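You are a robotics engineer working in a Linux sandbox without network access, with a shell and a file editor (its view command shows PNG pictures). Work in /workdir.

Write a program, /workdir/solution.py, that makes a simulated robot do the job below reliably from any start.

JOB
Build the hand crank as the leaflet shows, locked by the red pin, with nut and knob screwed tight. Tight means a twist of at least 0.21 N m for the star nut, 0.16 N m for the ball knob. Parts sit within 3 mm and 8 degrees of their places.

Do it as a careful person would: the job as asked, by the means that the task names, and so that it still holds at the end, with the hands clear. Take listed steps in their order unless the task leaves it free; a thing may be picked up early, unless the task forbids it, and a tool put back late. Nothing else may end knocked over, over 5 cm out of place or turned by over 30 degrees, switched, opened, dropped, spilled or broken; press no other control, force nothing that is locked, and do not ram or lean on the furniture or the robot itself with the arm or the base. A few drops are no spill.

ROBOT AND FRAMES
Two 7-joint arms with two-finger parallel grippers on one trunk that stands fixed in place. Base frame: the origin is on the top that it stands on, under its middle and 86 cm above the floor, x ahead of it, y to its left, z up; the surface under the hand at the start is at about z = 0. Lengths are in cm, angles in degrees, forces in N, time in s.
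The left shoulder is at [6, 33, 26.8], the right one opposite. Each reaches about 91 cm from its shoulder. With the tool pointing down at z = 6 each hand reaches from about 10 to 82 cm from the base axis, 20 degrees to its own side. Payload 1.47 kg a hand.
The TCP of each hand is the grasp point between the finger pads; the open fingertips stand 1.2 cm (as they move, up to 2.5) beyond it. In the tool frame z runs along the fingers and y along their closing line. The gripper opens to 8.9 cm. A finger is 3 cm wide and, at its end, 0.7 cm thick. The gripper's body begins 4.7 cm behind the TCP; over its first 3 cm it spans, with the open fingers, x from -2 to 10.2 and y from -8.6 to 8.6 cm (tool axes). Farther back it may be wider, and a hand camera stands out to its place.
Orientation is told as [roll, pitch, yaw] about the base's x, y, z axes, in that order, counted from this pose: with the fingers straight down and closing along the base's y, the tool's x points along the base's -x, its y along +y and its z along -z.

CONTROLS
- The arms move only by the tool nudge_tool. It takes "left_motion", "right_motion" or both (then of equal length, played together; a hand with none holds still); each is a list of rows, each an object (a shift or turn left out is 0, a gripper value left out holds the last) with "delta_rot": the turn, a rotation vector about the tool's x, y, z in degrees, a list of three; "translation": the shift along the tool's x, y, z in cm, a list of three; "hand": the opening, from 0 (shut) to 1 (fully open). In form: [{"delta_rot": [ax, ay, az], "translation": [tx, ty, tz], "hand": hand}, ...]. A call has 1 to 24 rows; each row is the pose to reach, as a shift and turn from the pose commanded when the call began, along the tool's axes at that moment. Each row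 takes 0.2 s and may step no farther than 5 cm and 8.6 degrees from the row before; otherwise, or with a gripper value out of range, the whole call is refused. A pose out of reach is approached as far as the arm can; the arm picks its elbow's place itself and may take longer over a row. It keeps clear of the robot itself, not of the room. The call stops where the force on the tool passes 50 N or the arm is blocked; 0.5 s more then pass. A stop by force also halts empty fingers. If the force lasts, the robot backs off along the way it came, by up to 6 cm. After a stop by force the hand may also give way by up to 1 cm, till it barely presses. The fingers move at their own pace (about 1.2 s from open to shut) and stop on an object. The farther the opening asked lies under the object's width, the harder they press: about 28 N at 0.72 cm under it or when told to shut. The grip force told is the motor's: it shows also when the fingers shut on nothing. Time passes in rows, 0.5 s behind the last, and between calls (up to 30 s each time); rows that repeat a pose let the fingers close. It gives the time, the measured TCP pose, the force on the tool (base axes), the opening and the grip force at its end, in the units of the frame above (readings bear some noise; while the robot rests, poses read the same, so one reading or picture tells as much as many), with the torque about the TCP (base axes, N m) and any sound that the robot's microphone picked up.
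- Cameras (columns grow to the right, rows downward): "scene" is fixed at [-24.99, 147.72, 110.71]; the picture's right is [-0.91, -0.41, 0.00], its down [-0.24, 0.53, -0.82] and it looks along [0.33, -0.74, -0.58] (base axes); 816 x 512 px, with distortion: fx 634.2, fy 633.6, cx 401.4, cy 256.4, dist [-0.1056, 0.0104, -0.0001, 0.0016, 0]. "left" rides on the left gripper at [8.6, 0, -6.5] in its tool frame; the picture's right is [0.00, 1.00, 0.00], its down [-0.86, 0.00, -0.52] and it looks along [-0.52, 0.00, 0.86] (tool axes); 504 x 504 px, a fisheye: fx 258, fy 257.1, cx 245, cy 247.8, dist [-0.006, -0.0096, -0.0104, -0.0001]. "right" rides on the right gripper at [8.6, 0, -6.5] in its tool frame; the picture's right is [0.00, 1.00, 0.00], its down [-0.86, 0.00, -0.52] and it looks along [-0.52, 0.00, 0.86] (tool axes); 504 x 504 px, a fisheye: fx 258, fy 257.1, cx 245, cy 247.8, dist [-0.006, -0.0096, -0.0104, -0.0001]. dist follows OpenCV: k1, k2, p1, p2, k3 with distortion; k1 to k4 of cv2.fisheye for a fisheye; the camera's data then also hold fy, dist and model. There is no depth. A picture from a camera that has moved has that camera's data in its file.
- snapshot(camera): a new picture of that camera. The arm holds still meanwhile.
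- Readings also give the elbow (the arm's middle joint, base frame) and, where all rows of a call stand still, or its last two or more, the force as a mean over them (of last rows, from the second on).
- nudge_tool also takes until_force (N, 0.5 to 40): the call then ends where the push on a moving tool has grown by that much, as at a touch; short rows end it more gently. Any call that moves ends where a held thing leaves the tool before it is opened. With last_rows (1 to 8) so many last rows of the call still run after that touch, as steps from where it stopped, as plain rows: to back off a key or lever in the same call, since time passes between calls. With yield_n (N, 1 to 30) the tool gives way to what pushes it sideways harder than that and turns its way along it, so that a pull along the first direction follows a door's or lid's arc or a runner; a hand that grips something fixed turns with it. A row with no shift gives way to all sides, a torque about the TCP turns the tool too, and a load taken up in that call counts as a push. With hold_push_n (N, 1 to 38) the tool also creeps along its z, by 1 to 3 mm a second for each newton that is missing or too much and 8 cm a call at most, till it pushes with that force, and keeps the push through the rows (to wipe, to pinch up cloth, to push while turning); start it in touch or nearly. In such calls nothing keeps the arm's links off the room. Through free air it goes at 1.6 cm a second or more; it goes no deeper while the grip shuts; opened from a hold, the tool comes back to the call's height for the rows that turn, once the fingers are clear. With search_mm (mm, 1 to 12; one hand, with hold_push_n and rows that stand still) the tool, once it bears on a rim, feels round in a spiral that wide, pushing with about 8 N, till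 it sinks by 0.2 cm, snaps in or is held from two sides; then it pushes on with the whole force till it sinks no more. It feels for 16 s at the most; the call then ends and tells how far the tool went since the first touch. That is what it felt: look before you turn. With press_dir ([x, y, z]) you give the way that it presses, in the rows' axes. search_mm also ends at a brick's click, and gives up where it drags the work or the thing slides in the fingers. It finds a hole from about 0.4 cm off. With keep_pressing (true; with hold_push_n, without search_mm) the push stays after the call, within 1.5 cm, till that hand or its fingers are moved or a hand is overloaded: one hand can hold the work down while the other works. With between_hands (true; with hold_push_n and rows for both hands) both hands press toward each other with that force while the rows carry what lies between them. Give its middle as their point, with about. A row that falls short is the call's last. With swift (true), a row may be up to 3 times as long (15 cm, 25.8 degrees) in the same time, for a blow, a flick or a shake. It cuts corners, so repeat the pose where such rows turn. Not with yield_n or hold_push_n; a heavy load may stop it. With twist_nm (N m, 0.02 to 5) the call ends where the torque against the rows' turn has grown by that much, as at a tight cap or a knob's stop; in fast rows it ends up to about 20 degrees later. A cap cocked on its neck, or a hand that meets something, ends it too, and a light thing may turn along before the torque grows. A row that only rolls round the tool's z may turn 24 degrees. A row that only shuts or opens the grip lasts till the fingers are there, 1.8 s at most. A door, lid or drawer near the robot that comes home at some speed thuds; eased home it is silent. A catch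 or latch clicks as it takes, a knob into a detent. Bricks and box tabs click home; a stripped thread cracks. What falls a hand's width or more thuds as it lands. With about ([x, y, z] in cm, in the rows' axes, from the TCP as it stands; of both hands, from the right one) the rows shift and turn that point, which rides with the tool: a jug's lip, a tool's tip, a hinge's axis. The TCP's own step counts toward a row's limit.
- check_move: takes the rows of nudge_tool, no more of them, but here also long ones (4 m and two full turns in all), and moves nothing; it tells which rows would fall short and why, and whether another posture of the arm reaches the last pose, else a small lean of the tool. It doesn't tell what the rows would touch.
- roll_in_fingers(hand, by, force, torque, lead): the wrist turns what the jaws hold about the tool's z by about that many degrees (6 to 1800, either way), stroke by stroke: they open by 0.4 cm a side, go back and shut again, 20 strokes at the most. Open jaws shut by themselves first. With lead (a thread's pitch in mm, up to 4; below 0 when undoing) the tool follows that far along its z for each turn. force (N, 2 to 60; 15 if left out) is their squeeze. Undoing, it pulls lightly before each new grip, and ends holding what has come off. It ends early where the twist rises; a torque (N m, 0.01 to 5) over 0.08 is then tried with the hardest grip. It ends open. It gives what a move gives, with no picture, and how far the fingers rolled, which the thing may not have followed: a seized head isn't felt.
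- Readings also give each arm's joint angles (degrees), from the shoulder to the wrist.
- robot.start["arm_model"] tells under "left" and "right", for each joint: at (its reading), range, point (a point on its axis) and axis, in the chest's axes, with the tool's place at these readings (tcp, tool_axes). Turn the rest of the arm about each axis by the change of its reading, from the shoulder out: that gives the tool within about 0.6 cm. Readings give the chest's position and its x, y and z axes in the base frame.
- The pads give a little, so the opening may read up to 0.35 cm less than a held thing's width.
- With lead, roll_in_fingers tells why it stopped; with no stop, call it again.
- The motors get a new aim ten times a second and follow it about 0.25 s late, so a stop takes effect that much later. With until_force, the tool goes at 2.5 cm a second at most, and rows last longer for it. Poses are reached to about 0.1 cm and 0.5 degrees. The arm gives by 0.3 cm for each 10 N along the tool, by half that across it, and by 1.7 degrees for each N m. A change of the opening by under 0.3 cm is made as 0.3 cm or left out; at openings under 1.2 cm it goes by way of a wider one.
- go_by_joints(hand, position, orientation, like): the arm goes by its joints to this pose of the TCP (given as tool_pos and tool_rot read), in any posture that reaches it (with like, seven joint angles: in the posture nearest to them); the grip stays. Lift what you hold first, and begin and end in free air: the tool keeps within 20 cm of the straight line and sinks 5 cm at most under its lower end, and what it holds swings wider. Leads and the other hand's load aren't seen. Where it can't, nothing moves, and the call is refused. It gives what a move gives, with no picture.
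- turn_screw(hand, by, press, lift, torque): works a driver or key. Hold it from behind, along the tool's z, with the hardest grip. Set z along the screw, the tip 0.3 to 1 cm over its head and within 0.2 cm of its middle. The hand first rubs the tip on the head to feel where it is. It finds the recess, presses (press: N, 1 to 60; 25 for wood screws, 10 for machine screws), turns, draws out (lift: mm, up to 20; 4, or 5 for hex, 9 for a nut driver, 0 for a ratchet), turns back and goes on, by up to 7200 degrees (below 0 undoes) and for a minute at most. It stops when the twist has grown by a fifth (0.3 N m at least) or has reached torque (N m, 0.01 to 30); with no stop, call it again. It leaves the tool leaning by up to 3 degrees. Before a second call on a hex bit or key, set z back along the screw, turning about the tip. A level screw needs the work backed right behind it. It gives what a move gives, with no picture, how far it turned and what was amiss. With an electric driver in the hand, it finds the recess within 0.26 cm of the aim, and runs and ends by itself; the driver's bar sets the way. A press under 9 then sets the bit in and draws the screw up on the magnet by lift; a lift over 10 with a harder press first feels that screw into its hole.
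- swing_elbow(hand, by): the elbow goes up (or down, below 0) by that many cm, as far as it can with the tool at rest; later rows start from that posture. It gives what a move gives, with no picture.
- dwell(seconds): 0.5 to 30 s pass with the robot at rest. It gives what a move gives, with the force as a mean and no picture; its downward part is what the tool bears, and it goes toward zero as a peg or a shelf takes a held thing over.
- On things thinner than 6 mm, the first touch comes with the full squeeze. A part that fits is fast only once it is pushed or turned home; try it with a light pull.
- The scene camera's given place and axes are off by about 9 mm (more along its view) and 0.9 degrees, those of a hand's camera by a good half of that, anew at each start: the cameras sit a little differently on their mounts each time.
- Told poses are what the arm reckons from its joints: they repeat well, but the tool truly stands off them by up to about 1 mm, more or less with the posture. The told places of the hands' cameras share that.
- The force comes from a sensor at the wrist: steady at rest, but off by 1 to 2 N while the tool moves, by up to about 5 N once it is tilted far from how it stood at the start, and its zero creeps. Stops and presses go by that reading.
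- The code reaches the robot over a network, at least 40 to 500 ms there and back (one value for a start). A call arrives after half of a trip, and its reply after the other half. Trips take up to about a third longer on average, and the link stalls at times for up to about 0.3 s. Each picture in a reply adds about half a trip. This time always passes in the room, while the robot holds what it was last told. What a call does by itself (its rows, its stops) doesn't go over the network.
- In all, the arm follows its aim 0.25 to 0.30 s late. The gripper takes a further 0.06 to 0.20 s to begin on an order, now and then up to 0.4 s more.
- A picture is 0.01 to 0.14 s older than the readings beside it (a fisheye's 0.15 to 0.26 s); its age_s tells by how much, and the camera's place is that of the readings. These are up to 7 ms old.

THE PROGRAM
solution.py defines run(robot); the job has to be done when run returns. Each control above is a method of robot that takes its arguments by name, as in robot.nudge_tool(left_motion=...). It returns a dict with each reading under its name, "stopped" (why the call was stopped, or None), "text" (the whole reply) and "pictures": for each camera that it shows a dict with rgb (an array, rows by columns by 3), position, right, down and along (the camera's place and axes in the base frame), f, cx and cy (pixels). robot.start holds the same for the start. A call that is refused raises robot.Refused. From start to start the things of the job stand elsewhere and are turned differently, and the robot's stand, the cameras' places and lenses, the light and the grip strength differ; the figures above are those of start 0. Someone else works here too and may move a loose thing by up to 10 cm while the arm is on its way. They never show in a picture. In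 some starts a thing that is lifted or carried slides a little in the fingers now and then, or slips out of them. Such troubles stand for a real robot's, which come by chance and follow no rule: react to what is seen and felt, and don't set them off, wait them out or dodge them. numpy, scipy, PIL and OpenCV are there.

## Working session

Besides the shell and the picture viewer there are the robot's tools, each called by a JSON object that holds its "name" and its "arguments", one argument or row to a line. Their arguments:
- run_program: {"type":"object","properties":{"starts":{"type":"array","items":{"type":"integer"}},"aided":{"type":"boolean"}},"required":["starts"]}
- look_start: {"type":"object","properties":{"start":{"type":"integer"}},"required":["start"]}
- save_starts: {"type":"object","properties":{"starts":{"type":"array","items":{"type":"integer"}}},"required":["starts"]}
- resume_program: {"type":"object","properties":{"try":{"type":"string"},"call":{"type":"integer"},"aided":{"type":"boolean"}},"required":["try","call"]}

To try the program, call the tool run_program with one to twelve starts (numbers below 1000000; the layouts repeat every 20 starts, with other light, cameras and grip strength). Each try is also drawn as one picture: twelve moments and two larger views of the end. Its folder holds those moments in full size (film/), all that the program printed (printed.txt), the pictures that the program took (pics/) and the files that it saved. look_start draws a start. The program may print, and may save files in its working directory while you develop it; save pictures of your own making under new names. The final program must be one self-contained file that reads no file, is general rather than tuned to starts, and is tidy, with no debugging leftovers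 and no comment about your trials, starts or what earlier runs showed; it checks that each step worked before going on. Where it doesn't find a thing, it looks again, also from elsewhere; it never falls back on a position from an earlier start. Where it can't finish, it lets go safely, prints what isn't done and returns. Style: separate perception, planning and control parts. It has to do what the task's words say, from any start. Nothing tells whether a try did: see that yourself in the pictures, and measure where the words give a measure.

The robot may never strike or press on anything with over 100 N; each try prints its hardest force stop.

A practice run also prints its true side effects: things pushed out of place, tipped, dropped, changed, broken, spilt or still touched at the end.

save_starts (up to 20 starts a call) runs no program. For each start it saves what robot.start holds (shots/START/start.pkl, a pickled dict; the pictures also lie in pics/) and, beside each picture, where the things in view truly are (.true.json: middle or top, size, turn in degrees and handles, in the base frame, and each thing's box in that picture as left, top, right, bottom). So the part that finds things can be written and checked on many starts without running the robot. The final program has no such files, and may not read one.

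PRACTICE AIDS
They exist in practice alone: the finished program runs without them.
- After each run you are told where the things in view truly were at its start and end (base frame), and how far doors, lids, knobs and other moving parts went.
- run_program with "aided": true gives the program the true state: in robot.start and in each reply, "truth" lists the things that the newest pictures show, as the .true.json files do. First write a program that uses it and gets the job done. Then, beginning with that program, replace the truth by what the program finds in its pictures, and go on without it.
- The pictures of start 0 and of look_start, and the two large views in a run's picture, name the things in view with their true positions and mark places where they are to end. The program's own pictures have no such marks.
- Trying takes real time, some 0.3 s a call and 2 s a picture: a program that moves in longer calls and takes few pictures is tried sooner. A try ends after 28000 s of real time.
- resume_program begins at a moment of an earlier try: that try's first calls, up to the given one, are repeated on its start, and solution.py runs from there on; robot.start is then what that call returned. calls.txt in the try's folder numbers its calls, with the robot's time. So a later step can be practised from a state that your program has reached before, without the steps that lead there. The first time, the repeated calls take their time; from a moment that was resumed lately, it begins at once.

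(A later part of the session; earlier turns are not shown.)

```bash
ps aux | grep -E "t17|python" | grep -v grep | head; echo; cat /tmp/a.txt | tail -40; echo ----; cat /tmp/b.txt | tail -40; wc -l /workdir/dev/src/*; cat /workdir/dev/mk.sh
```

```text
044_start0:nut true t180 y-90 t179 y-150 d[-0.1  -0.07  0.05] 33s
----
044_start4:steel true t17 y-89 t19 y-149 d[-0.03  0.04  0.1 ] 19s
   seat lean 5 at [ 0.    0.   -0.12] goal t0 grasp y-15 l14 release y-90 l5 0s
   drag (array([30.56, 28.24,  6.8 ]), -60, 0, array([1.55, 5.8 , 0.  ]))
044_start9:steel true t0 y-100 t0 y0 d[ 0.01 -0.08  0.07] 16s
   seat lean 0 at [ 1.05 -0.   -0.08] goal t0 grasp y-45 l0 release y-90 l0 0s
   drag (array([22.2 , 32.55,  6.16]), -120, 10, array([3. , 5.2, 0. ]))
044_start10:steel true t20 y-93 t24 y-14 d[0.06 0.09 0.13] 13s
   seat lean 2 at [ 0.02  0.   -0.11] goal t0 grasp y-40 l22 release y-84 l2 0s
   drag (array([31.36, 32.99,  7.  ]), -30, 0, array([0., 6., 0.]))
044_start2:spro true t0 y-89 t0 y1 d[0.03 0.12 0.03] 56s
   seat lean 0 at [ 0.  -0.  -0.7] goal t0 grasp y-89 l0 release y-90 l0 0s
   drag None
044_start5:spro true t10 y-89 t0 y32 d[ 0.18 -0.03  0.09] 38s
   seat lean 0 at [ 0.  -0.  -0.7] goal t0 grasp y-58 l0 release y-90 l0 0s
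   drag (array([36.48, 40.35,  9.64]), -90, 0, array([1.55, 5.8 , 0.  ]))
044_start2:knob true t68 y-96 t66 y27 d[0.13 0.07 0.12] 10s
   seat lean 15 at [-0.64 -0.03 -0.87] goal t3 grasp y-15 l51 release y-84 l11 0s
   drag (array([23.39, 23.54,  9.51]), -90, 0, array([ 3. , -5.2,  0. ]))
   106 /workdir/dev/src/a_head.py
   297 /workdir/dev/src/b_parts.py
   506 /workdir/dev/src/c_perception.py
   254 /workdir/dev/src/d_planning.py
   232 /workdir/dev/src/e_control.py
   369 /workdir/dev/src/f_builder.py
   131 /workdir/dev/src/x_aided.py
    77 /workdir/dev/src/x_debug.py
    29 /workdir/dev/src/x_drop.py
    25 /workdir/dev/src/x_exp.py
    20 /workdir/dev/src/x_p2.py
    18 /workdir/dev/src/x_probe.py
  2064 total
#!/bin/bash
cd /workdir/dev/src; cat a_head.py b_parts.py c_perception.py d_planning.py e_control.py f_builder.py "$@" > /workdir/solution.py; python -m py_compile /workdir/solution.py
```

```bash
cd /workdir/dev/src; cat a_head.py b_parts.py
```

```text
"""Builds the hand crank on its mount with the left arm.

Lengths are in cm, angles in degrees, forces in N and torques in N m.
"""
import functools
import itertools
import math
from dataclasses import dataclass

import cv2
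import numpy as np
from scipy.optimize import least_squares
from scipy.spatial.transform import Rotation


class Trouble(Exception):
    """A step did not work; the message says how."""


class Slipped(Trouble):
    """The held part left the fingers."""


# =============================================================================
# Geometry
# =============================================================================

EX, EY, UP = np.eye(3)


def turn(vector):
    """The rotation matrix of a rotation vector in degrees."""
    return Rotation.from_rotvec(np.asarray(vector, float), degrees=True).as_matrix()


def turn_vector(matrix):
    return Rotation.from_matrix(matrix).as_rotvec(degrees=True)


def unit(vectors):
    vectors = np.asarray(vectors, float)
    return vectors / (np.linalg.norm(vectors, axis=-1, keepdims=True) + 1e-12)


def flat(vector):
    return np.array([vector[0], vector[1], 0.0])


def bearing(vector):
    return math.degrees(math.atan2(vector[1], vector[0]))


def wrap(angle, period=360.0):
    return (angle + period / 2) % period - period / 2


def angle_between(a, b):
    return math.degrees(math.acos(np.clip(unit(a) @ unit(b), -1, 1)))


def align(a, b):
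    """The smallest rotation that takes direction a to direction b."""
    return turn(unit(np.cross(a, b)) * angle_between(a, b))


class Pose:
    """A place p with axes R (as columns)."""

    def __init__(self, p=(0, 0, 0), R=np.eye(3)):
        self.p, self.R = np.array(p, float), np.array(R, float)

    @staticmethod
    def upright(p, yaw=0.0):
        return Pose(p, turn(UP * yaw))

    def __matmul__(self, other):
        return Pose(self.p + self.R @ other.p, self.R @ other.R)

    def inverse(self):
        return Pose(-self.R.T @ self.p, self.R.T)

    def at(self, points):
        return np.asarray(points, float) @ self.R.T + self.p

    def shifted(self, offset):
        return Pose(self.p + offset, self.R)

    def at_height(self, z):
        return Pose([self.p[0], self.p[1], z], self.R)

    def turned(self, vector, pivot=None):
        pivot = self.p if pivot is None else pivot
        return Pose(pivot + turn(vector) @ (self.p - pivot), turn(vector) @ self.R)

    @property
    def axis(self):
        return self.R[:, 2]

    @property
    def yaw(self):
        return bearing(self.R[:, 0])

    @property
    def tilt(self):
        return angle_between(self.axis, UP)


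# =============================================================================
# The kit. A part's frame lies at the middle of its foot, with z up its bore.
# The x axis of the mount points from the spindle to the red hole, and that of
# the crank arm from the hub to the stud.
# =============================================================================

BOARD_THICKNESS = 3.3
BOARD_CORNERS = (-25.0, -15.5), (35.0, 11.5)            # in the mount's frame
BAR_TOP, SHOULDER_TOP, SPINDLE_TOP = 3.3, 7.65, 9.6     # over the mount's foot
PIN_RADIUS, STUD_RADIUS = 6.5, 12.5                     # from the spindle
SPROCKET_SHOULDER, ARM_TOP, STUD_TOP = 1.9, 1.2, 2.5    # over the part's foot
SPROCKET_HUB, SHANK = 1.8, 5.15                         # radius of that hub, length of the pin's shank
THREAD_PITCH = 0.125

BORE, MAIN, METAL, DARK = range(4)                      # what a layer of a solid is made of


def rosette(radii, count, x=0.0):
    """An outline that runs through the radii count times round."""
    radii = np.tile(radii, count)
    angles = np.linspace(0, 2 * np.pi, len(radii), endpoint=False)
    return np.stack([x + radii * np.cos(angles), radii * np.sin(angles)], 1)


def disc(radius, x=0.0):
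    return rosette([radius], 72, x)


def oblong(first, last, width, corner=0.05):
    rim = disc(corner)
    return rim + np.where(rim >= 0, [last - corner, width / 2 - corner], [first + corner, corner - width / 2])


class Solid:
    """A shape built of upright layers (outline, bottom, top, stuff) and at most one ball (height, radius).

    It is kept as voxels, as samples of its sharp edges and as samples of its curved walls.
    """

    CELL, SPACING, PROBE, BEVEL = 0.06, 0.12, 0.11, 0.03

    def __init__(self, *layers, ball=None):
        body = layers + tuple(self._slices(*ball) if ball else ())
        corners = np.vstack([np.c_[outline, np.full(len(outline), z)] for outline, *zs, _ in body for z in zs])
        self.low = corners.min(0) - 0.3
        self.cells = np.zeros(((corners.max(0) + 0.3 - self.low) / self.CELL).astype(int), np.uint8)
        for outline, bottom, top, stuff in body:
            mask = np.zeros(self.cells.shape[:2], np.uint8)
            cv2.fillPoly(mask, [np.int32(((outline - self.low[:2]) / self.CELL - 0.5)[:, ::-1] * 16)], 1, shift=4)
            first, last = np.round((np.array([bottom, top]) - self.low[2]) / self.CELL).astype(int)
            self.cells[mask > 0, first:last] = stuff
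        levels = sorted({z for _, *zs, _ in layers for z in zs})
        self.edges = np.vstack([self._edges(layer, z) for layer in layers for z in levels
                                if layer[1] <= z <= layer[2]])
        walls = [self._wall(layer) for layer in layers] + ([self._dome(*ball)] if ball else [])
        self.walls = np.vstack([wall[np.abs(wall[:, 1]).max(1) < 1 - 1e-9] for wall in walls])
        self.cores = {stuff: (np.random.default_rng(0).choice(np.argwhere(self.cells == stuff), 60) + 0.5)
                      * self.CELL + self.low for stuff in {layer[3] for layer in layers} - {BORE}}
        self.bulk = {stuff: math.sqrt((self.cells == stuff).sum()) for stuff in self.cores}
        self.centre = (np.argwhere(self.cells == MAIN).mean(0) + 0.5) * self.CELL + self.low
        tops = np.argwhere((self.cells[::6, ::6, :-1] != BORE) & (self.cells[::6, ::6, 1:] == BORE))
        outside = np.vstack([rows[:, 0] for rows in [self.edges] + walls]
                            + [(tops * [6, 6, 1] + [0.5, 0.5, 1]) * self.CELL + self.low])
        self.skin = outside[np.unique(np.round(outside / 0.4), axis=0, return_index=True)[1]]
        self.reach = np.linalg.norm(self.skin - self.centre, axis=1).max()

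    def stuff(self, points):
        index = np.clip(((points - self.low) / self.CELL).astype(int), 0, np.array(self.cells.shape) - 1)
        return self.cells[index[..., 0], index[..., 1], index[..., 2]]

    def _slices(self, height, radius):
        for z in np.arange(self.CELL / 2 - radius, radius, self.CELL):
            yield disc(math.sqrt(radius ** 2 - z ** 2)), height + z - self.CELL / 2, height + z + self.CELL / 2, MAIN

    def _trace(self, layer, z, spacing):
        """Evenly spaced points of a layer's outline, with their tangents and outward normals."""
        loop = np.vstack([layer[0], layer[0][:1]])
        run = np.r_[0, np.cumsum(np.linalg.norm(np.diff(loop, axis=0), axis=1))]
        count = max(int(run[-1] / spacing), 60)
        marks = (np.arange(count) + 0.3) * run[-1] / count
        points, ahead, behind = (np.stack([np.interp(marks + lead, run, column, period=run[-1]) for column in loop.T]
                                          + [np.full(len(marks), z)], 1) for lead in (0, 0.04, -0.04))
        tangents = unit(ahead - behind)
        return points, tangents, np.cross(tangents, UP) * (-1 if layer[3] == BORE else 1)

    def _edges(self, layer, z):
        """Rows of (point, tangent, way out) where the solid has a convex edge or changes its colour."""
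        points, tangents, normals = self._trace(layer, z, self.SPACING)
        ways = np.array([side * normals + lift * UP for side in (-1, 1) for lift in (-1, 1)])
        around = self.stuff(points + ways * self.PROBE)
        filled = (around != BORE).sum(0)
        mixed = around.max(0) != np.where(around == BORE, 255, around).min(0)
        keep = ((filled == 1) & (around[:2].max(0) != BORE)) | (mixed & (filled > 1) & (filled < 4))
        out = unit((ways * (around == BORE)[..., None]).sum(0))
        return np.stack([points - out * self.BEVEL * (filled == 1)[:, None], tangents, out], 1)[keep]

    def _wall(self, layer):
        """Rows of (point, normal) on the open sides of a layer."""
        points, _, normals = self._trace(layer, 0.0, self.SPACING * 0.8)
        heights = np.arange(layer[1] + 0.1, layer[2] - 0.05, self.SPACING * 1.5)
        points, normals = np.vstack([points + UP * z for z in heights]), np.tile(normals, (len(heights), 1))
        keep = ((self.stuff(points + normals * self.PROBE) == BORE)
                & (self.stuff(points - normals * self.PROBE) != BORE))
        return np.stack([points, normals], 1)[keep]

    def _dome(self, height, radius):
        index = np.arange(1500)
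        z, angle = 1 - (index + 0.5) / 750, index * 2.39996
        normals = np.stack([np.sqrt(1 - z * z) * np.cos(angle), np.sqrt(1 - z * z) * np.sin(angle), z], 1)
        points = UP * height + normals * radius
        return np.stack([points, normals], 1)[self.stuff(points + normals * self.PROBE) == BORE]

    def contours(self, eye):
        """Rows of (point, tangent, way out) of the edges and outlines that an eye may see."""
        points, normals = self.walls[:, 0], self.walls[:, 1]
        sight = unit(points - eye)
        limb = np.abs((sight * normals).sum(1)) < 0.06
        limbs = np.stack([points, unit(np.cross(normals, sight)), normals], 1)[limb]
        back = unit(eye - self.edges[:, 0])
        facing = np.maximum((back * self.edges[:, 2])[:, :2].sum(1), back[:, 2] * self.edges[:, 2, 2]) > -0.03
        edges = self.edges[facing]
        edges[:, 2, 2] = np.copysign(edges[:, 2, 2], back[facing, 2])
        return np.vstack([edges, limbs])


def inside(points, things):
    """Which points lie within any of the things (solid, pose)."""
    taken = np.zeros(points.shape[:-1], bool)
    for solid, pose in things:
        taken |= solid.stuff(pose.inverse().at(points)) != BORE
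    return taken


def tube(outer, inner, height):
    return Solid((disc(outer), 0, height, MAIN), (disc(inner), 0, height, BORE))


def peg(radius, top, step=0.0):
    """The peg over which a part stands on the board; that for a washer has a step that raises it."""
    return Solid((disc(radius), 0, top, MAIN), *[(disc(0.95), -step, 0, MAIN)] * (step > 0))


@dataclass(frozen=True, eq=False)
class Part:
    name: str
    solid: Solid
    colour: str
    spots: tuple            # (x, z) at which a patch of that colour may be centred
    patch: float            # radius of such a patch
    width: float = 0.0      # between the fingers
    grip: float = 0.0       # height at which it is gripped
    depth: float = 0.0      # how far the fingertips reach past that
    period: float = 0.0     # it looks and grips the same after this turn; 0 if it is round
    fallen: tuple = ()      # (roll, pitch) at which it may lie after a fall
    stand: Solid = None     # what holds it on the board at first, in its own frame
    raised: float = 0.0     # how far that holds it over the board
    sure: float = 0.55      # a fit to the pictures as good as this counts as having seen it
    seat: float = 0.0       # its height over the mount's foot when it sits on the spindle
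    entry: float = 0.0      # how far over its seat it first meets the work
    rim: float = 0.0        # how far over its seat lies the last rim on which it may land
    slack: float = 0.3      # a touch this far over its seat counts as arrived
    pressed: bool = False   # it may have to be pressed home
    thread: float = 0.0     # how far over its seat its thread takes
    twist: float = 0.0      # torque that it is screwed to


MOUNT = Part(
    "mount",
    Solid((oblong(-3.5, 13.5, 7.0, 0.6), 0, 0.8, METAL), (oblong(-3.0, 13.0, 2.5), 0.8, BAR_TOP, DARK),
          (disc(0.6), BAR_TOP, SHOULDER_TOP, METAL), (disc(0.4), SHOULDER_TOP, SPINDLE_TOP, METAL),
          (disc(0.85, PIN_RADIUS), BAR_TOP - 0.3, BAR_TOP, MAIN), (disc(0.35, PIN_RADIUS), 1.2, BAR_TOP, BORE)),
    "red", ((PIN_RADIUS, BAR_TOP),), 0.85, period=360.0,
    stand=Solid((oblong(-1.8, 11.8, 9.3), 0, 0.6, MAIN), (oblong(-4.65, 14.65, 4.6), 0, 0.6, MAIN),
                (oblong(-3.7, 13.7, 7.4), 0, 0.6, BORE)))
BRONZE = Part(
    "bronze washer", tube(1.7, 0.63, 0.4), "bronze", ((0, 0.3),), 1.7,
    width=3.4, grip=0.2, depth=0.4, fallen=((0, 20), (0, 75)), stand=peg(0.5, 0.4, 0.8), raised=0.8, sure=0.7,
    seat=3.3, entry=6.3, rim=4.35)
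BUSHING = Part(
    "brass bushing", tube(0.9, 0.6, 3.8), "brass", ((0, 1.9),), 1.2,
    width=1.8, grip=2.7, depth=0.7, fallen=((0, 90), (0, 60)), stand=peg(0.45, 0.5),
    seat=3.7, entry=5.9, rim=3.95, pressed=True)
SPROCKET = Part(
    "sprocket",
    Solid((disc(SPROCKET_HUB), 0, SPROCKET_SHOULDER, MAIN),
          (rosette([2.05, 2.06, 2.08, 2.13, 2.2, 2.35] + [2.72] * 9 + [2.35, 2.2, 2.13, 2.08, 2.06], 12),
           0.85, 1.15, MAIN),
          (oblong(-1.2, 1.2, 2.4, 0.1), SPROCKET_SHOULDER, 3.7, MAIN), (disc(0.9), 0, 3.7, BORE)),
    "grey", ((0, 1.5),), 2.3, width=2.4, grip=2.8, depth=0.7, period=90.0, fallen=((0, 47), (0, 120), (0, 180)),
    stand=peg(0.68, 0.5), sure=0.43, seat=3.7, entry=5.9, rim=3.85, pressed=True)
ARM = Part(
    "crank arm",
    Solid((oblong(0, STUD_RADIUS, 1.9), 0, ARM_TOP, MAIN), (disc(2.18), 0, 1.75, MAIN),
          (disc(1.3, STUD_RADIUS), 0, ARM_TOP, MAIN), (disc(0.4, STUD_RADIUS), ARM_TOP, STUD_TOP, METAL),
          (oblong(-1.23, 1.23, 2.46), 0, 1.75, BORE), (disc(0.325, PIN_RADIUS), 0, ARM_TOP, BORE)),
    "blue", tuple((x, 0.8) for x in np.arange(-1.5, 13, 1.5)), 1.2,
    width=4.4, grip=0.9, depth=0.75, period=360.0, fallen=((0, -15), (0, 15), (90, 4), (-90, 4), (180, -3)),
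    seat=5.6, entry=4.0, rim=1.85, pressed=True)
STEEL = Part(
    "steel washer", tube(1.5, 0.625, 0.3), "grey", ((0, 0.2),), 1.5,
    width=3.0, grip=0.15, depth=0.2, fallen=((0, 20), (0, 75)), stand=peg(0.5, 0.4, 0.8), raised=0.8, sure=0.7,
    seat=7.5, entry=2.1, rim=0.15, slack=0.08)
NUT = Part(
    "star nut",
    Solid((disc(0.9), 0, 0.6, MAIN), (rosette([1.7, 1.66, 1.5, 1.38, 1.33, 1.38, 1.5, 1.66], 6), 0.6, 1.6, MAIN),
          (disc(0.42), 0, 1.6, BORE)),
    "orange", ((0, 1.1),), 1.5, width=3.12, grip=1.1, depth=0.7, period=60.0, fallen=((0, 46), (0, 90), (0, 180)),
    seat=7.8, entry=1.8, rim=1.2, thread=0.7, twist=0.34)
PIN = Part(
    "red pin", Solid((disc(0.3), 0, SHANK, METAL), (disc(0.88), SHANK, 6.75, MAIN)), "red", ((0, 6.0),), 0.95,
    width=1.8, grip=6.0, depth=0.6, fallen=((0, 85), (0, 180)),
    stand=Solid((oblong(-1.1, 1.1, 2.2), -0.2, 4.8, MAIN), (disc(0.4), 0, 4.8, BORE)), raised=0.2,
    entry=SHANK, rim=1.9, pressed=True)
KNOB = Part(
    "ball knob", Solid((disc(1.1), 0, 1.0, MAIN), (disc(0.42), 0, 0.4, BORE), ball=(2.25, 1.9)),
    "black", ((0, 2.25),), 1.9, width=3.8, grip=2.25, depth=1.25, fallen=((0, 66), (0, 110)),
    entry=1.3, rim=1.1, thread=0.75, twist=0.27)

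LEAFLET_ORDER = (BRONZE, BUSHING, SPROCKET, ARM, STEEL, NUT, PIN, KNOB)


def seat_pose(part, poses):
    """Where a part is to sit, given the poses of the mount and of the parts that are on it."""
    mount = poses[MOUNT]
    if part is KNOB:
        return poses[ARM] @ Pose([STUD_RADIUS, 0, ARM_TOP])
    if part is PIN:
        return Pose(poses[ARM].at([PIN_RADIUS, 0, ARM_TOP]) - UP * SHANK, mount.R)
    boss = wrap(poses[SPROCKET].yaw - mount.yaw, SPROCKET.period) if part is ARM else 0.0
    return mount @ Pose.upright(UP * part.seat, boss)


def floor_under(points, mount):
    """The height of the board, or beside it of the bench, under the points."""
    on_board = box_distance(mount.inverse().at(points)[..., :2], *BOARD_CORNERS) < 0
    return np.where(on_board, mount.p[2], mount.p[2] - BOARD_THICKNESS)


def clearance(points, mount):
    """How far the lowest of the points stays over the board or the bench."""
    return (points[:, 2] - floor_under(points, mount)).min()


def room_behind(points, mount):
    """How far the points stay before the leaflet, which leans behind the board, and the cabinet over it."""
    _, back, height = mount.inverse().at(points).T
    return np.where(height < 28, 13.0 + 0.5 * height, 16.5) - back


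# The gripper, in the tool's frame.

FULL_GAP, FINGER_WIDTH = 8.9, 3.0
FINGERS_DOWN = np.diag([-1.0, 1.0, -1.0])
WRIST = np.array([0.0, 0.0, -28.0])
BODY_CORNERS = np.array([[x, y * side, z] for side in (-1, 1) for x, y, z in (
    (-3.7, 6, -4.7), (3.7, 6, -4.7), (-2, 8.6, -4.7), (10.4, 2.5, -4.7), (10.4, 2.5, -12),
    (-5, 5, -17), (5, 5, -17), (-6, 6, -34), (6, 6, -34))])


def tool_axes(yaw):
    return turn(UP * yaw) @ FINGERS_DOWN


def tool_yaw(axes):
    return bearing(axes[:, 1]) - 90.0


def finger_length(gap):
    """How far the fingertips stand beyond the TCP at this opening."""
    return math.sqrt(5.5 ** 2 - (gap / 2 - 0.9) ** 2) - 3.0


def finger_corners(gap):
    return np.array([[x * FINGER_WIDTH, side * (gap / 2 + y), finger_length(gap)]
                     for x in (-0.5, 0.5) for side in (-1, 1) for y in (0, 0.7)])


def box_distance(points, low, high):
    beyond = np.maximum(np.subtract(low, points), np.subtract(points, high))
    return np.linalg.norm(np.maximum(beyond, 0), axis=-1) + np.minimum(beyond.max(-1), 0)


def finger_distance(points, gap, tip_width=FINGER_WIDTH):
    """How far points lie from the fingers, which grow wider and thicker towards the palm."""
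    x, y, back = np.abs(points[..., 0]), np.abs(points[..., 1]) - gap / 2, finger_length(gap) - points[..., 2]
    half_width, thickness = np.clip(0.9 + 0.25 * back, tip_width / 2, 1.7), np.clip(0.3 + 0.55 * back, 0.7, 4.4)
    beyond = np.stack([x - half_width, np.maximum(-y, (y - thickness) * 0.88), np.maximum(-back, back - 11)], -1)
    return np.linalg.norm(np.maximum(beyond, 0), axis=-1) + np.minimum(beyond.max(-1), 0)


def palm_distance(points):
    return box_distance(points, [-3.7, -6.0, -30.0], [3.7, 6.0, -4.7])


def camera_distance(points):
    return box_distance(points, [0.0, -2.5, -12.0], [10.4, 2.5, -4.7])
```

```bash
cd /workdir/dev/src; cat d_planning.py
```

```text
# =============================================================================
# Planning
# =============================================================================

WORK_YAW = -90.0        # the middle of the left wrist's range, with the camera beside the work
CLEAR_LEVEL = 11.3      # over the board: what hangs no lower than this passes over all the work
OPEN_BY = 1.6           # the fingers come down this much wider than the part
LEANS = (0, -7, 7, -10, 10, -14, 14, -22, 22, -30, 30, -40, 40, -50, 50, -60, 60)

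# Hand poses (x, y, z, yaw) from which the camera sees the board, and others for a second look.
LOOKOUTS = (
    ((32, 46, 26, -90), (32, 30, 26, -90), (32, 14, 26, -90), (32, -2, 26, -90),
     (30, 10, 22, -150), (32, 22, 24, -210), (32, 34, 22, -270), (28, 34, 22, -180)),
    ((30, 58, 24, -130), (39, 44, 22, -90), (39, 26, 22, -90), (39, 8, 22, -90),
     (34, -14, 24, -90), (24, 2, 21, -120), (25, 18, 21, -120), (27, 40, 21, -120)),
)
PARKED = Pose([34, -27, 31], tool_axes(60))


def lookouts(group):
    return [Pose(place, tool_axes(yaw)) for *place, yaw in group]


def seat_lookouts(seat, mount):
    """Two hand poses from which the camera sees a seat, from steeply above and at a slant."""
    over = Pose(seat.p, tool_axes(mount.yaw)).at_height(mount.p[2] + 16.2)
    return [over.shifted(mount.R[:, 0] * ahead) for ahead in (4.0, -6.0)]


def route(start, wrist, goals, shoulder, step, swing):
    """Poses from start through the goals, turning the way for which the last joint, now at wrist, has room."""
    poses = []
    for goal in goals:
        yaw = wrap(tool_yaw(goal.R) - tool_yaw(start.R))
        wrist += yaw - wrap(bearing(goal.at(WRIST) - shoulder) - bearing(start.at(WRIST) - shoulder))
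        yaw, wrist = yaw + wrap(wrist) - wrist, wrap(wrist)
        lean = turn_vector(start.R.T @ turn(UP * -yaw) @ goal.R)
        count = math.ceil(max(np.linalg.norm(goal.p - start.p) / step, (abs(yaw) + np.linalg.norm(lean)) / swing, 1))
        poses += [Pose(start.p + (goal.p - start.p) * s, turn(UP * yaw * s) @ start.R @ turn(lean * s))
                  for s in np.arange(1, count + 1) / count]
        start = goal
    return poses


def overpass(start, goal, board, shoulder, load=()):
    """Poses from over start to over goal on which the hand, with the load's points, clears the work.

    A hand that leans far is stood upright for the way, so that its wrist keeps clear of the shoulder.
    """
    def upright(pose):
        out = flat(pose.p - shoulder)
        place = pose.p + unit(out) * max(21.0 - np.linalg.norm(out), 0)
        return [Pose(place, tool_axes(tool_yaw(pose.R)))] * (angle_between(pose.axis, -UP) > 16)

    poses = [start, *upright(start), *upright(goal), goal]
    points = np.vstack([finger_corners(0.0), BODY_CORNERS, *load])
    level = board + CLEAR_LEVEL - min((points @ pose.R[2]).min() for pose in poses)
    return [pose.at_height(max(level, pose.p[2])) for pose in poses]


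def hold_lean(hold):
    """The angle between the fingers and the axis of the part that they hold."""
    return 180.0 - hold.tilt


def squared(part, hold, gap):
    """The hold as fingers closed to this gap leave it: square to their pads, by its flats or by its corners."""
    axes = align(hold.axis, hold.axis * [1, 0, 1]) @ hold.R
    if 0 < part.period < 360:
        corners = part.period / 2 * (gap > part.width + 0.12)
        axes = axes @ turn(UP * wrap(bearing(axes[1]) - 90.0 - corners, part.period))
    return Pose(hold.at(UP * part.grip) - axes[:, 2] * part.grip, axes)


def grip_axes(part, pose):
    """The tool's axes with which a part that lies so can be gripped; a fallen nut is taken by two of its lobes."""
    if pose.tilt > 8 and part.period in (0, 360):
        azimuths = bearing(pose.R.T @ np.cross(UP, pose.axis)) + np.arange(0, 360, 15)
    else:
        first = 0 if part is NUT and pose.tilt > 8 else 90
        azimuths = first + np.arange(0, 360, part.period if 0 < part.period < 360 else 15)
    for azimuth in azimuths:
        closing = pose.R @ turn(UP * azimuth) @ EX
        if abs(closing[2]) < 0.5:
            down = unit(closing * closing[2] - UP)
            along = unit(closing * (closing @ pose.axis) - pose.axis)
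            leaning = [turn(closing * lean) @ down for lean in LEANS]
            for approach in leaning + [along] * (0.1 < angle_between(along, down) < 60):
                yield np.stack([np.cross(closing, approach), closing, approach], 1)


def holds(part, pose, mount):
    """The ways to grip a part that lies so: its pose in the tool's frame, and how much speaks against that."""
    length = finger_length(part.width)
    tips = np.vstack([finger_corners(part.width), finger_corners(part.width + OPEN_BY)])
    for axes in grip_axes(part, pose):
        lean = angle_between(axes[:, 2], -pose.axis)
        depth = max(part.depth - 1.2 * math.sin(math.radians(lean)), min(0.6 * part.depth, 0.45))
        for aside in (0, -0.55, 0.55, -1.05, 1.05):
            tool = Pose(pose.at(UP * part.grip) + axes @ [aside, 0, depth - length], axes)
            sunk = max(0.05 - clearance(tool.at(tips), mount), 0)
            hold = tool.shifted(UP * sunk).inverse() @ pose
            x, y, z = hold.at(UP * part.grip)
            if (abs(x) < 1.25 and abs(y) < 0.3 and z < length - 0.03
                    and finger_distance(hold.at(part.solid.skin), part.width).min() > -0.2):
                yield hold, 0.6 * lean + 6 * abs(x) + 10 * (1 - (length - z) / part.depth)


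def spins(part, pose):
    """The pose in all the turns about its axis that are as good."""
    first, step = {SPROCKET: (0, 90), ARM: (0, 360), BUSHING: (15, 30)}.get(part, (0, 15))
    return [pose @ Pose.upright([0, 0, 0], spin) for spin in np.arange(first, 360, step)]


def both_ends(part, pose):
    """The poses by which a part may be told: a lying bushing is the same from either end."""
    if part is BUSHING and pose.tilt > 60:
        return [pose, pose.turned(pose.R[:, 0] * 180, pose.at(part.solid.centre))]
    return [pose]


@dataclass
class Transfer:
    origin: Pose        # where the part lies
    hold: Pose          # its pose in the tool's frame
    goal: Pose          # where it is to go


class Planner:
    """Chooses grips and places that keep the hand clear of the scene and within the arm's reach."""

    def __init__(self, scene, shoulder, reaches):
        self.scene, self.shoulder, self.reaches = scene, shoulder, reaches
        self.failed = []        # poses of the hand in which a grip on the present part went wrong

    def _points(self, *without):
        return np.vstack([pose.at(solid.skin) for solid, pose in self.scene.things(*without)])

    def _clear(self, tool, gap, points, finger_room):
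        """Whether the hand can come straight down to this pose."""
        corners, mount = tool.at(BODY_CORNERS), self.scene.mount
        if (np.linalg.norm(flat(tool.at(WRIST) - self.shoulder)) < 17.0 or room_behind(corners, mount).min() < 0
                or clearance(corners, mount) < 0.6 or clearance(tool.at(finger_corners(gap)), mount) < -0.4):
            return False
        local = tool.inverse().at(np.vstack([points - UP * lift for lift in (0, 1.5, 4)]))
        return (finger_distance(local, gap).min() > finger_room
                and palm_distance(local).min() > 0.3 and camera_distance(local).min() > 0.6)

    def _effort(self, axes, yaw, per_degree):
        """How much speaks against the tool's axes: their turn from this yaw, and their lean."""
        turns = wrap(np.degrees(np.arctan2(axes[..., 1, 1], axes[..., 0, 1])) - 90.0 - yaw)
        leans = np.degrees(np.arccos(np.clip(-axes[..., 2, 2], -1, 1)))
        return np.where(leans < 80, np.abs(turns) * per_degree + 0.2 * leans, np.inf)

    def _ease(self, part, spots):
        """How well the part could be gripped on each spot: by the room there, the arm's reach and the board's edge."""
        room = np.linalg.norm((spots[:, None] - self._points(part)[::5])[..., :2], axis=-1).min(1)
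        reach = np.linalg.norm((spots - self.shoulder)[:, :2], axis=-1)
        edge = np.abs(box_distance(self.scene.mount.inverse().at(spots)[:, :2], *BOARD_CORNERS))
        return np.minimum(room, 9) + np.minimum(reach, 26) + 2 * np.minimum(edge, 5)

    def _way_in(self, start, tool):
        return [*overpass(start, tool, self.scene.board, self.shoulder), tool]

    def _failures_like(self, grasp):
        return sum(np.linalg.norm(grasp.p - other.p) < 1.0 and np.linalg.norm(turn_vector(grasp.R.T @ other.R)) < 20
                   for other in self.failed)

    def transfer(self, part, start, goals):
        """The cheapest way to take a part from where it lies to one of the goals, or None."""
        scene, gap = self.scene, part.width + OPEN_BY
        around, lying = self._points(part), scene.poses[part]
        room = -0.25 if scene.on_seat(part, lying) else 0.1
        grips = [(pose, hold, pose @ hold.inverse(), effort)
                 for pose in both_ends(part, lying) for hold, effort in holds(part, pose, scene.mount)]
        if not grips or not goals:
            return None
        goal_axes = np.array([goal.R for goal in goals])
        efforts = np.array([effort + self._effort(grasp.R, WORK_YAW, 0.03) + 30 * self._failures_like(grasp)
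                            + self._effort(goal_axes @ hold.R.T, scene.mount.yaw, 0.1)
                            for _, hold, grasp, effort in grips])

        @functools.cache
        def is_clear(grasp):
            return self._clear(grasp, gap, around, room) and self._clear(grasp, gap, lying.at(part.solid.skin), -0.05)

        verdicts = {}

        def in_reach(*poses):
            key = tuple(np.round(poses[-1].R.ravel() * 20)) + tuple(np.round(poses[-1].p / 3))
            if key not in verdicts:
                verdicts[key] = self.reaches(poses)
            return verdicts[key]

        for index in np.argsort(efforts, None, kind="stable")[:np.isfinite(efforts).sum()]:
            (origin, hold, grasp, _), goal = grips[index // len(goals)], goals[index % len(goals)]
            if is_clear(grasp) and self._clear(release := goal @ hold.inverse(), part.width + 0.6, around, -0.25):
                way_in = self._way_in(start, grasp)
                onward = overpass(grasp, release, scene.board, self.shoulder, [hold.at(part.solid.skin)])
                if in_reach(*way_in) and in_reach(*way_in, *onward, release):
                    return Transfer(origin, hold, goal)
        return None

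    def to_seat(self, part, start):
        """A transfer to the part's seat; one that is on its way down there already keeps its turn."""
        seat, pose = seat_pose(part, self.scene.poses), self.scene.poses[part]
        if self.scene.on_seat(part, pose):
            return self.transfer(part, start, [seat @ Pose.upright([0, 0, 0], (seat.inverse() @ pose).yaw)])
        return self.transfer(part, start, spins(part, seat))

    def to_better_rest(self, part, start):
        """A transfer that leaves the part on a free spot, as upright as can be."""
        pose = self.scene.poses[part]
        rests = [Pose(R=turn(EY * pitch) @ turn(EX * roll)) for roll, pitch in [(0, 0)] * (part is not PIN) + [*part.fallen]]
        turns = np.arange(0, 360, part.period / 2) if 0 < part.period < 360 else [0]
        for rest in sorted((rest for rest in rests if rest.tilt < pose.tilt - 25), key=lambda rest: rest.tilt):
            plan = self.transfer(part, start, self._laid_out(part, [rest.R @ turn(UP * spin) for spin in turns]))
            if plan:
                return plan
        return self.transfer(part, start, self._laid_out(part, [pose.R]))

    def _laid_out(self, part, attitudes):
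        """The part lying in these attitudes on the board's best spot, at each heading for which there is room."""
        (left, near), (right, far) = np.array(BOARD_CORNERS) + [[7, 6], [-7, -8]]
        spots = self.scene.mount.at([[x, y, 0] for x in np.arange(left, right) for y in np.arange(near, far)])
        spot, points = spots[np.argmax(self._ease(part, spots))], self._points(part)[::5]
        poses = []
        for axes, yaw in itertools.product(attitudes, np.arange(0, 360, 15)):
            pose = Pose(R=turn(UP * yaw) @ axes)
            pose = pose.shifted(spot - [*pose.at(part.solid.centre)[:2], pose.at(part.solid.skin)[:, 2].min()])
            if np.linalg.norm((pose.at(part.solid.skin)[::5, None] - points)[..., :2], axis=-1).min() > 0.8:
                poses.append(pose)
        return poses

    def drag(self, part, start):
        """A pose of the shut hand on top of a loose part, and a shift that drags it into the open; or None."""
        scene, around = self.scene, self._points(part)
        skin, centre = (scene.poses[part].at(points) for points in (part.solid.skin, part.solid.centre))
        top = np.r_[centre[:2], skin[np.linalg.norm((skin - centre)[:, :2], axis=1) < 1.2, 2].max()]
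        shifts = np.array([turn(UP * heading) @ EX * 6.0 for heading in range(0, 360, 15)])
        paths = skin + UP * 0.1 + shifts[:, None, None] * np.linspace(0.15, 1, 8)[:, None, None]
        snags = (inside(paths, scene.things(part)) | (paths[..., 2] < floor_under(paths, scene.mount) - 1)).sum((1, 2))
        merits = np.where(snags < 12, self._ease(part, centre + shifts) - 0.3 * snags, -np.inf)
        turns = [tool_axes(yaw) @ turn(EY * lean) for yaw in range(-270, 90, 30) for lean in (0, -10, 10)]
        for index in np.argsort(-merits)[:min(np.isfinite(merits).sum(), 5)]:
            for axes in sorted(turns, key=lambda axes: self._effort(axes, WORK_YAW, 0.03)):
                tool = Pose(top + axes @ [5.0 * axes[2, 0], 0, -finger_length(0.0)], axes)
                way = [tool.shifted(shifts[index] * share) for share in (0, 0.5, 1)]
                if (all(self._clear(pose, 0.0, around, 0.05) for pose in way)
                        and self.reaches(self._way_in(start, tool) + way[1:])):
                    return tool, shifts[index]
        return None
```

```bash
cd /workdir/dev/src; cat e_control.py
```

```text
# =============================================================================
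# Control
# =============================================================================

class Hand:
    """One arm: its readings, and moves given as poses in the base frame."""

    def __init__(self, robot, side):
        self.robot, self.side, self.reading = robot, side, robot.start
        self.shoulder = np.array(robot.start["arm_model"][side]["point"][0]) + robot.start["chest position"]
        self.aim = self.pose

    def _read(self, name):
        return np.array(self.reading[f"{self.side}_{name}"], float)

    @property
    def pose(self):
        axes = Rotation.from_euler("xyz", self._read("tool_rot"), degrees=True).as_matrix()
        return Pose(self._read("tool_pos"), axes @ FINGERS_DOWN)

    @property
    def force(self):
        steady = f"{self.side}_mean force" in self.reading
        return self._read("mean force" if steady else "contact_force")

    @property
    def twist(self):
        """The torque against a clockwise turn about the tool's z."""
        return -float(self._read("wrist_torque") @ self.pose.axis)

    @property
    def gap(self):
        return float(self._read("finger_gap"))

    @property
    def wrist(self):
        return float(self._read("joint angles")[6])

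    @property
    def outward(self):
        return unit(flat(self.aim.p - self.shoulder))

    def is_at(self, goal, tolerance):
        """Whether the tool is this near the goal, and turned as the goal is to about as many cm over a span of 7."""
        error = goal.inverse() @ self.pose
        return np.linalg.norm(error.p) < tolerance and np.linalg.norm(turn_vector(error.R)) < tolerance * 8.75

    def call(self, control, **arguments):
        """Runs a control of the robot that leaves the tool where it ends."""
        self.reading = getattr(self.robot, control)(**arguments)
        self.aim = self.pose
        if "left the tool" in (self.reading["stopped"] or ""):
            raise Slipped("it slipped out of the fingers")
        return self.reading

    def _rows(self, poses):
        steps = [self.aim.inverse() @ pose for pose in poses]
        return [{"translation": step.p.tolist(), "delta_rot": turn_vector(step.R).tolist()} for step in steps]

    def follow(self, poses, **options):
        """Goes through the poses, one a row. False if it was stopped on the way."""
        for first in range(0, len(poses), 20):
            batch = poses[first:first + 20]
            reply = self.call("nudge_tool", **{f"{self.side}_motion": self._rows(batch)}, **options)
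            if reply["stopped"] or "hold_push_n" in options:
                return not reply["stopped"]
            if "out of reach" in reply["text"] and not self.is_at(batch[-1], 0.4):
                raise Trouble("the arm fell short of a pose")
            self.aim = batch[-1]
        return True

    def line(self, goal, step):
        return route(self.aim, self.wrist, [goal], self.shoulder, step, 8.0)

    def move(self, goal, step=4.0):
        if not self.follow(self.line(goal, step)):
            raise Trouble(f"the hand was stopped on its way: {self.reading['stopped']}")

    def settle(self, goal, step=4.0):
        """A move through free air, repeated until little is left of its error."""
        self.move(goal, step)
        for tolerance in (0.04, 0.04, 0.04, 0.12, 0.12, 0.12):
            self.aim = self.pose
            if self.is_at(goal, tolerance):
                return
            self.move(goal)

    def feel(self, goal, step=0.1, force=3.0):
        """Creeps towards the goal. True if it touched something first."""
        poses = self.line(goal, step)
        return not self.follow(poses + poses[-1:] * 2, until_force=force)

    def nudge(self, offset=(0, 0, 0), rotation=(0, 0, 0), pivot=None):
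        """A small step from the aim, then a rest for steady readings."""
        poses = [self.aim.turned(np.multiply(rotation, s), pivot).shifted(np.multiply(offset, s))
                 for s in (0.5, 1, 1, 1)]
        return self.follow(poses)

    def reaches(self, goals):
        """Whether the arm could go through these poses."""
        rows = self._rows(route(self.aim, self.wrist, goals, self.shoulder, 100.0, 60.0))
        try:
            return "short" not in self.robot.check_move(**{f"{self.side}_motion": rows})["text"]
        except self.robot.Refused:
            return False

    def open(self, gap):
        aim = self.aim
        self.call("nudge_tool", **{f"{self.side}_motion": [{"hand": min(gap / FULL_GAP, 1.0)}]})
        self.aim = aim

    def shut(self):
        self.open(0.0)

    def picture(self):
        """The hand camera's picture; the hand first rests for as long as the picture lags."""
        self.follow([self.aim] * 2)
        return self.robot.snapshot(camera=self.side)["pictures"][self.side]


class Fitter:
    """Moves in which the hand, or the part in it, touches the work."""

    PUSHES = (30, 33, 36, 38, 44)       # the force of each further push on a part that sticks

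    def __init__(self, hand):
        self.hand = hand

    def _relief(self, force):
        """The sideways step that takes a sideways force off the tool."""
        return flat(force) * 0.04

    def _righting(self, axes):
        """The turn that takes most of a tilt away from the given axes out of the tool."""
        return flat(turn_vector(axes @ self.hand.pose.R.T)) * 0.7

    def find_hole(self, hold, goal, reach=3.0):
        """Feels round for the hole from its rim, then stands the part straight again."""
        hand = self.hand
        down = (hand.aim.R.T @ -goal.axis).tolist()
        hand.follow([hand.aim] * 2, hold_push_n=4, search_mm=reach, press_dir=down)
        part = hand.aim @ hold
        hand.nudge(rotation=turn_vector(goal.R @ part.R.T), pivot=part.p)

    def push(self, axes, pivot_depth, zero, floor, most):
        """Pushes straight down in short steps until the tool sinks no more or is at the floor.

        The arm gives outward as it pushes, so each step also goes a little inward.
        """
        hand, stalls = self.hand, 0
        for _ in range(45):
            force, before = hand.force - zero, hand.pose.p
            if stalls >= 2 or before[2] < floor:
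                return
            depth = min(0.2, (most - force[2]) * 0.04)
            hand.nudge(self._relief(force) - (UP + 0.4 * hand.outward) * depth,
                       self._righting(axes), before - UP * pivot_depth)
            stuck = before[2] - hand.pose.p[2] < 0.04 and (hand.force - zero)[2] > most - 7
            stalls = stalls + 1 if stuck else 0

    def wobble(self, angle, pivot_depth):
        """Rocks the pressed part round its axis, to work it past a catch."""
        start = self.hand.aim
        pivot = self.hand.pose.p - UP * pivot_depth
        poses = []
        for row in range(18):
            size, phase = angle * min(1, (row + 1) / 3, (17 - row) / 3), row * math.pi / 4
            poses.append(start.turned([size * math.cos(phase), size * math.sin(phase), 0], pivot))
        self.hand.follow(poses + [start] * 2)

    def unload(self, axes, pivot_depth, zero):
        """Eases the tool off until it bears on nothing."""
        hand = self.hand
        for _ in range(7):
            force = hand.force - zero
            if np.linalg.norm(force) < 2.0:
                break
            outward = hand.outward
            hand.nudge(force * 0.05 + (UP * (force @ outward) + outward * force[2]) * 0.03,
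                       self._righting(axes), hand.pose.p - UP * pivot_depth)
        hand.aim = hand.pose

    def press_home(self, axes, pivot_depth, zero, home):
        """Presses a tight part down until the tool is at the height home, or sinks no more."""
        hand, stalls = self.hand, 0
        for _ in range(16):
            before = hand.pose.p[2]
            self.push(axes, pivot_depth, zero, home - 0.6, self.PUSHES[stalls])
            stalls = 0 if hand.pose.p[2] < before - 0.2 else stalls + 1
            if hand.pose.p[2] < home + 0.2 or stalls == len(self.PUSHES):
                break
            self.wobble(3.0 + 0.6 * stalls, pivot_depth)
        self.unload(axes, pivot_depth, zero)

    def drag(self, shift):
        """Presses lightly on what is under the fingertips and draws it along, until it is there or catches."""
        hand = self.hand
        for _ in range(5):
            hand.feel(hand.aim.shifted(-UP * 1.2), 0.1, 2.0)
            hand.nudge(-UP * 0.12)
            if hand.feel(hand.aim.shifted(shift / 5), 0.3, 9.0):
                return

    def screw_down(self, part, start):
        """Turns the gripped part from the tool pose start until it is tight; gives the turns made."""
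        hand, turns = self.hand, 0.0
        while turns < 9:
            reply = hand.call("roll_in_fingers", hand=hand.side, by=720, force=15,
                              torque=part.twist, lead=THREAD_PITCH * 10)
            turns += reply["fingers rolled"] / 360
            place = start.p + start.axis * THREAD_PITCH * min(turns, 7)
            hand.settle(Pose(place, align(hand.pose.axis, start.axis) @ hand.pose.R))
            if reply["stopped"] or "stopped" in reply["text"]:
                break
        return turns

    def tighten(self, part):
        """Grips the part and twists it in small steps; gives the torque that it held."""
        hand = self.hand
        rest = hand.twist
        hand.shut()
        if abs(hand.gap - part.width) > 0.5:
            return 0.0
        turned = 0.0
        while turned < 25 and hand.twist - rest < part.twist:
            hand.nudge(rotation=hand.aim.axis * 1.0)
            turned += 1.0
        held = hand.twist - rest
        hand.nudge(rotation=hand.aim.axis * -1.0)
        return held
```

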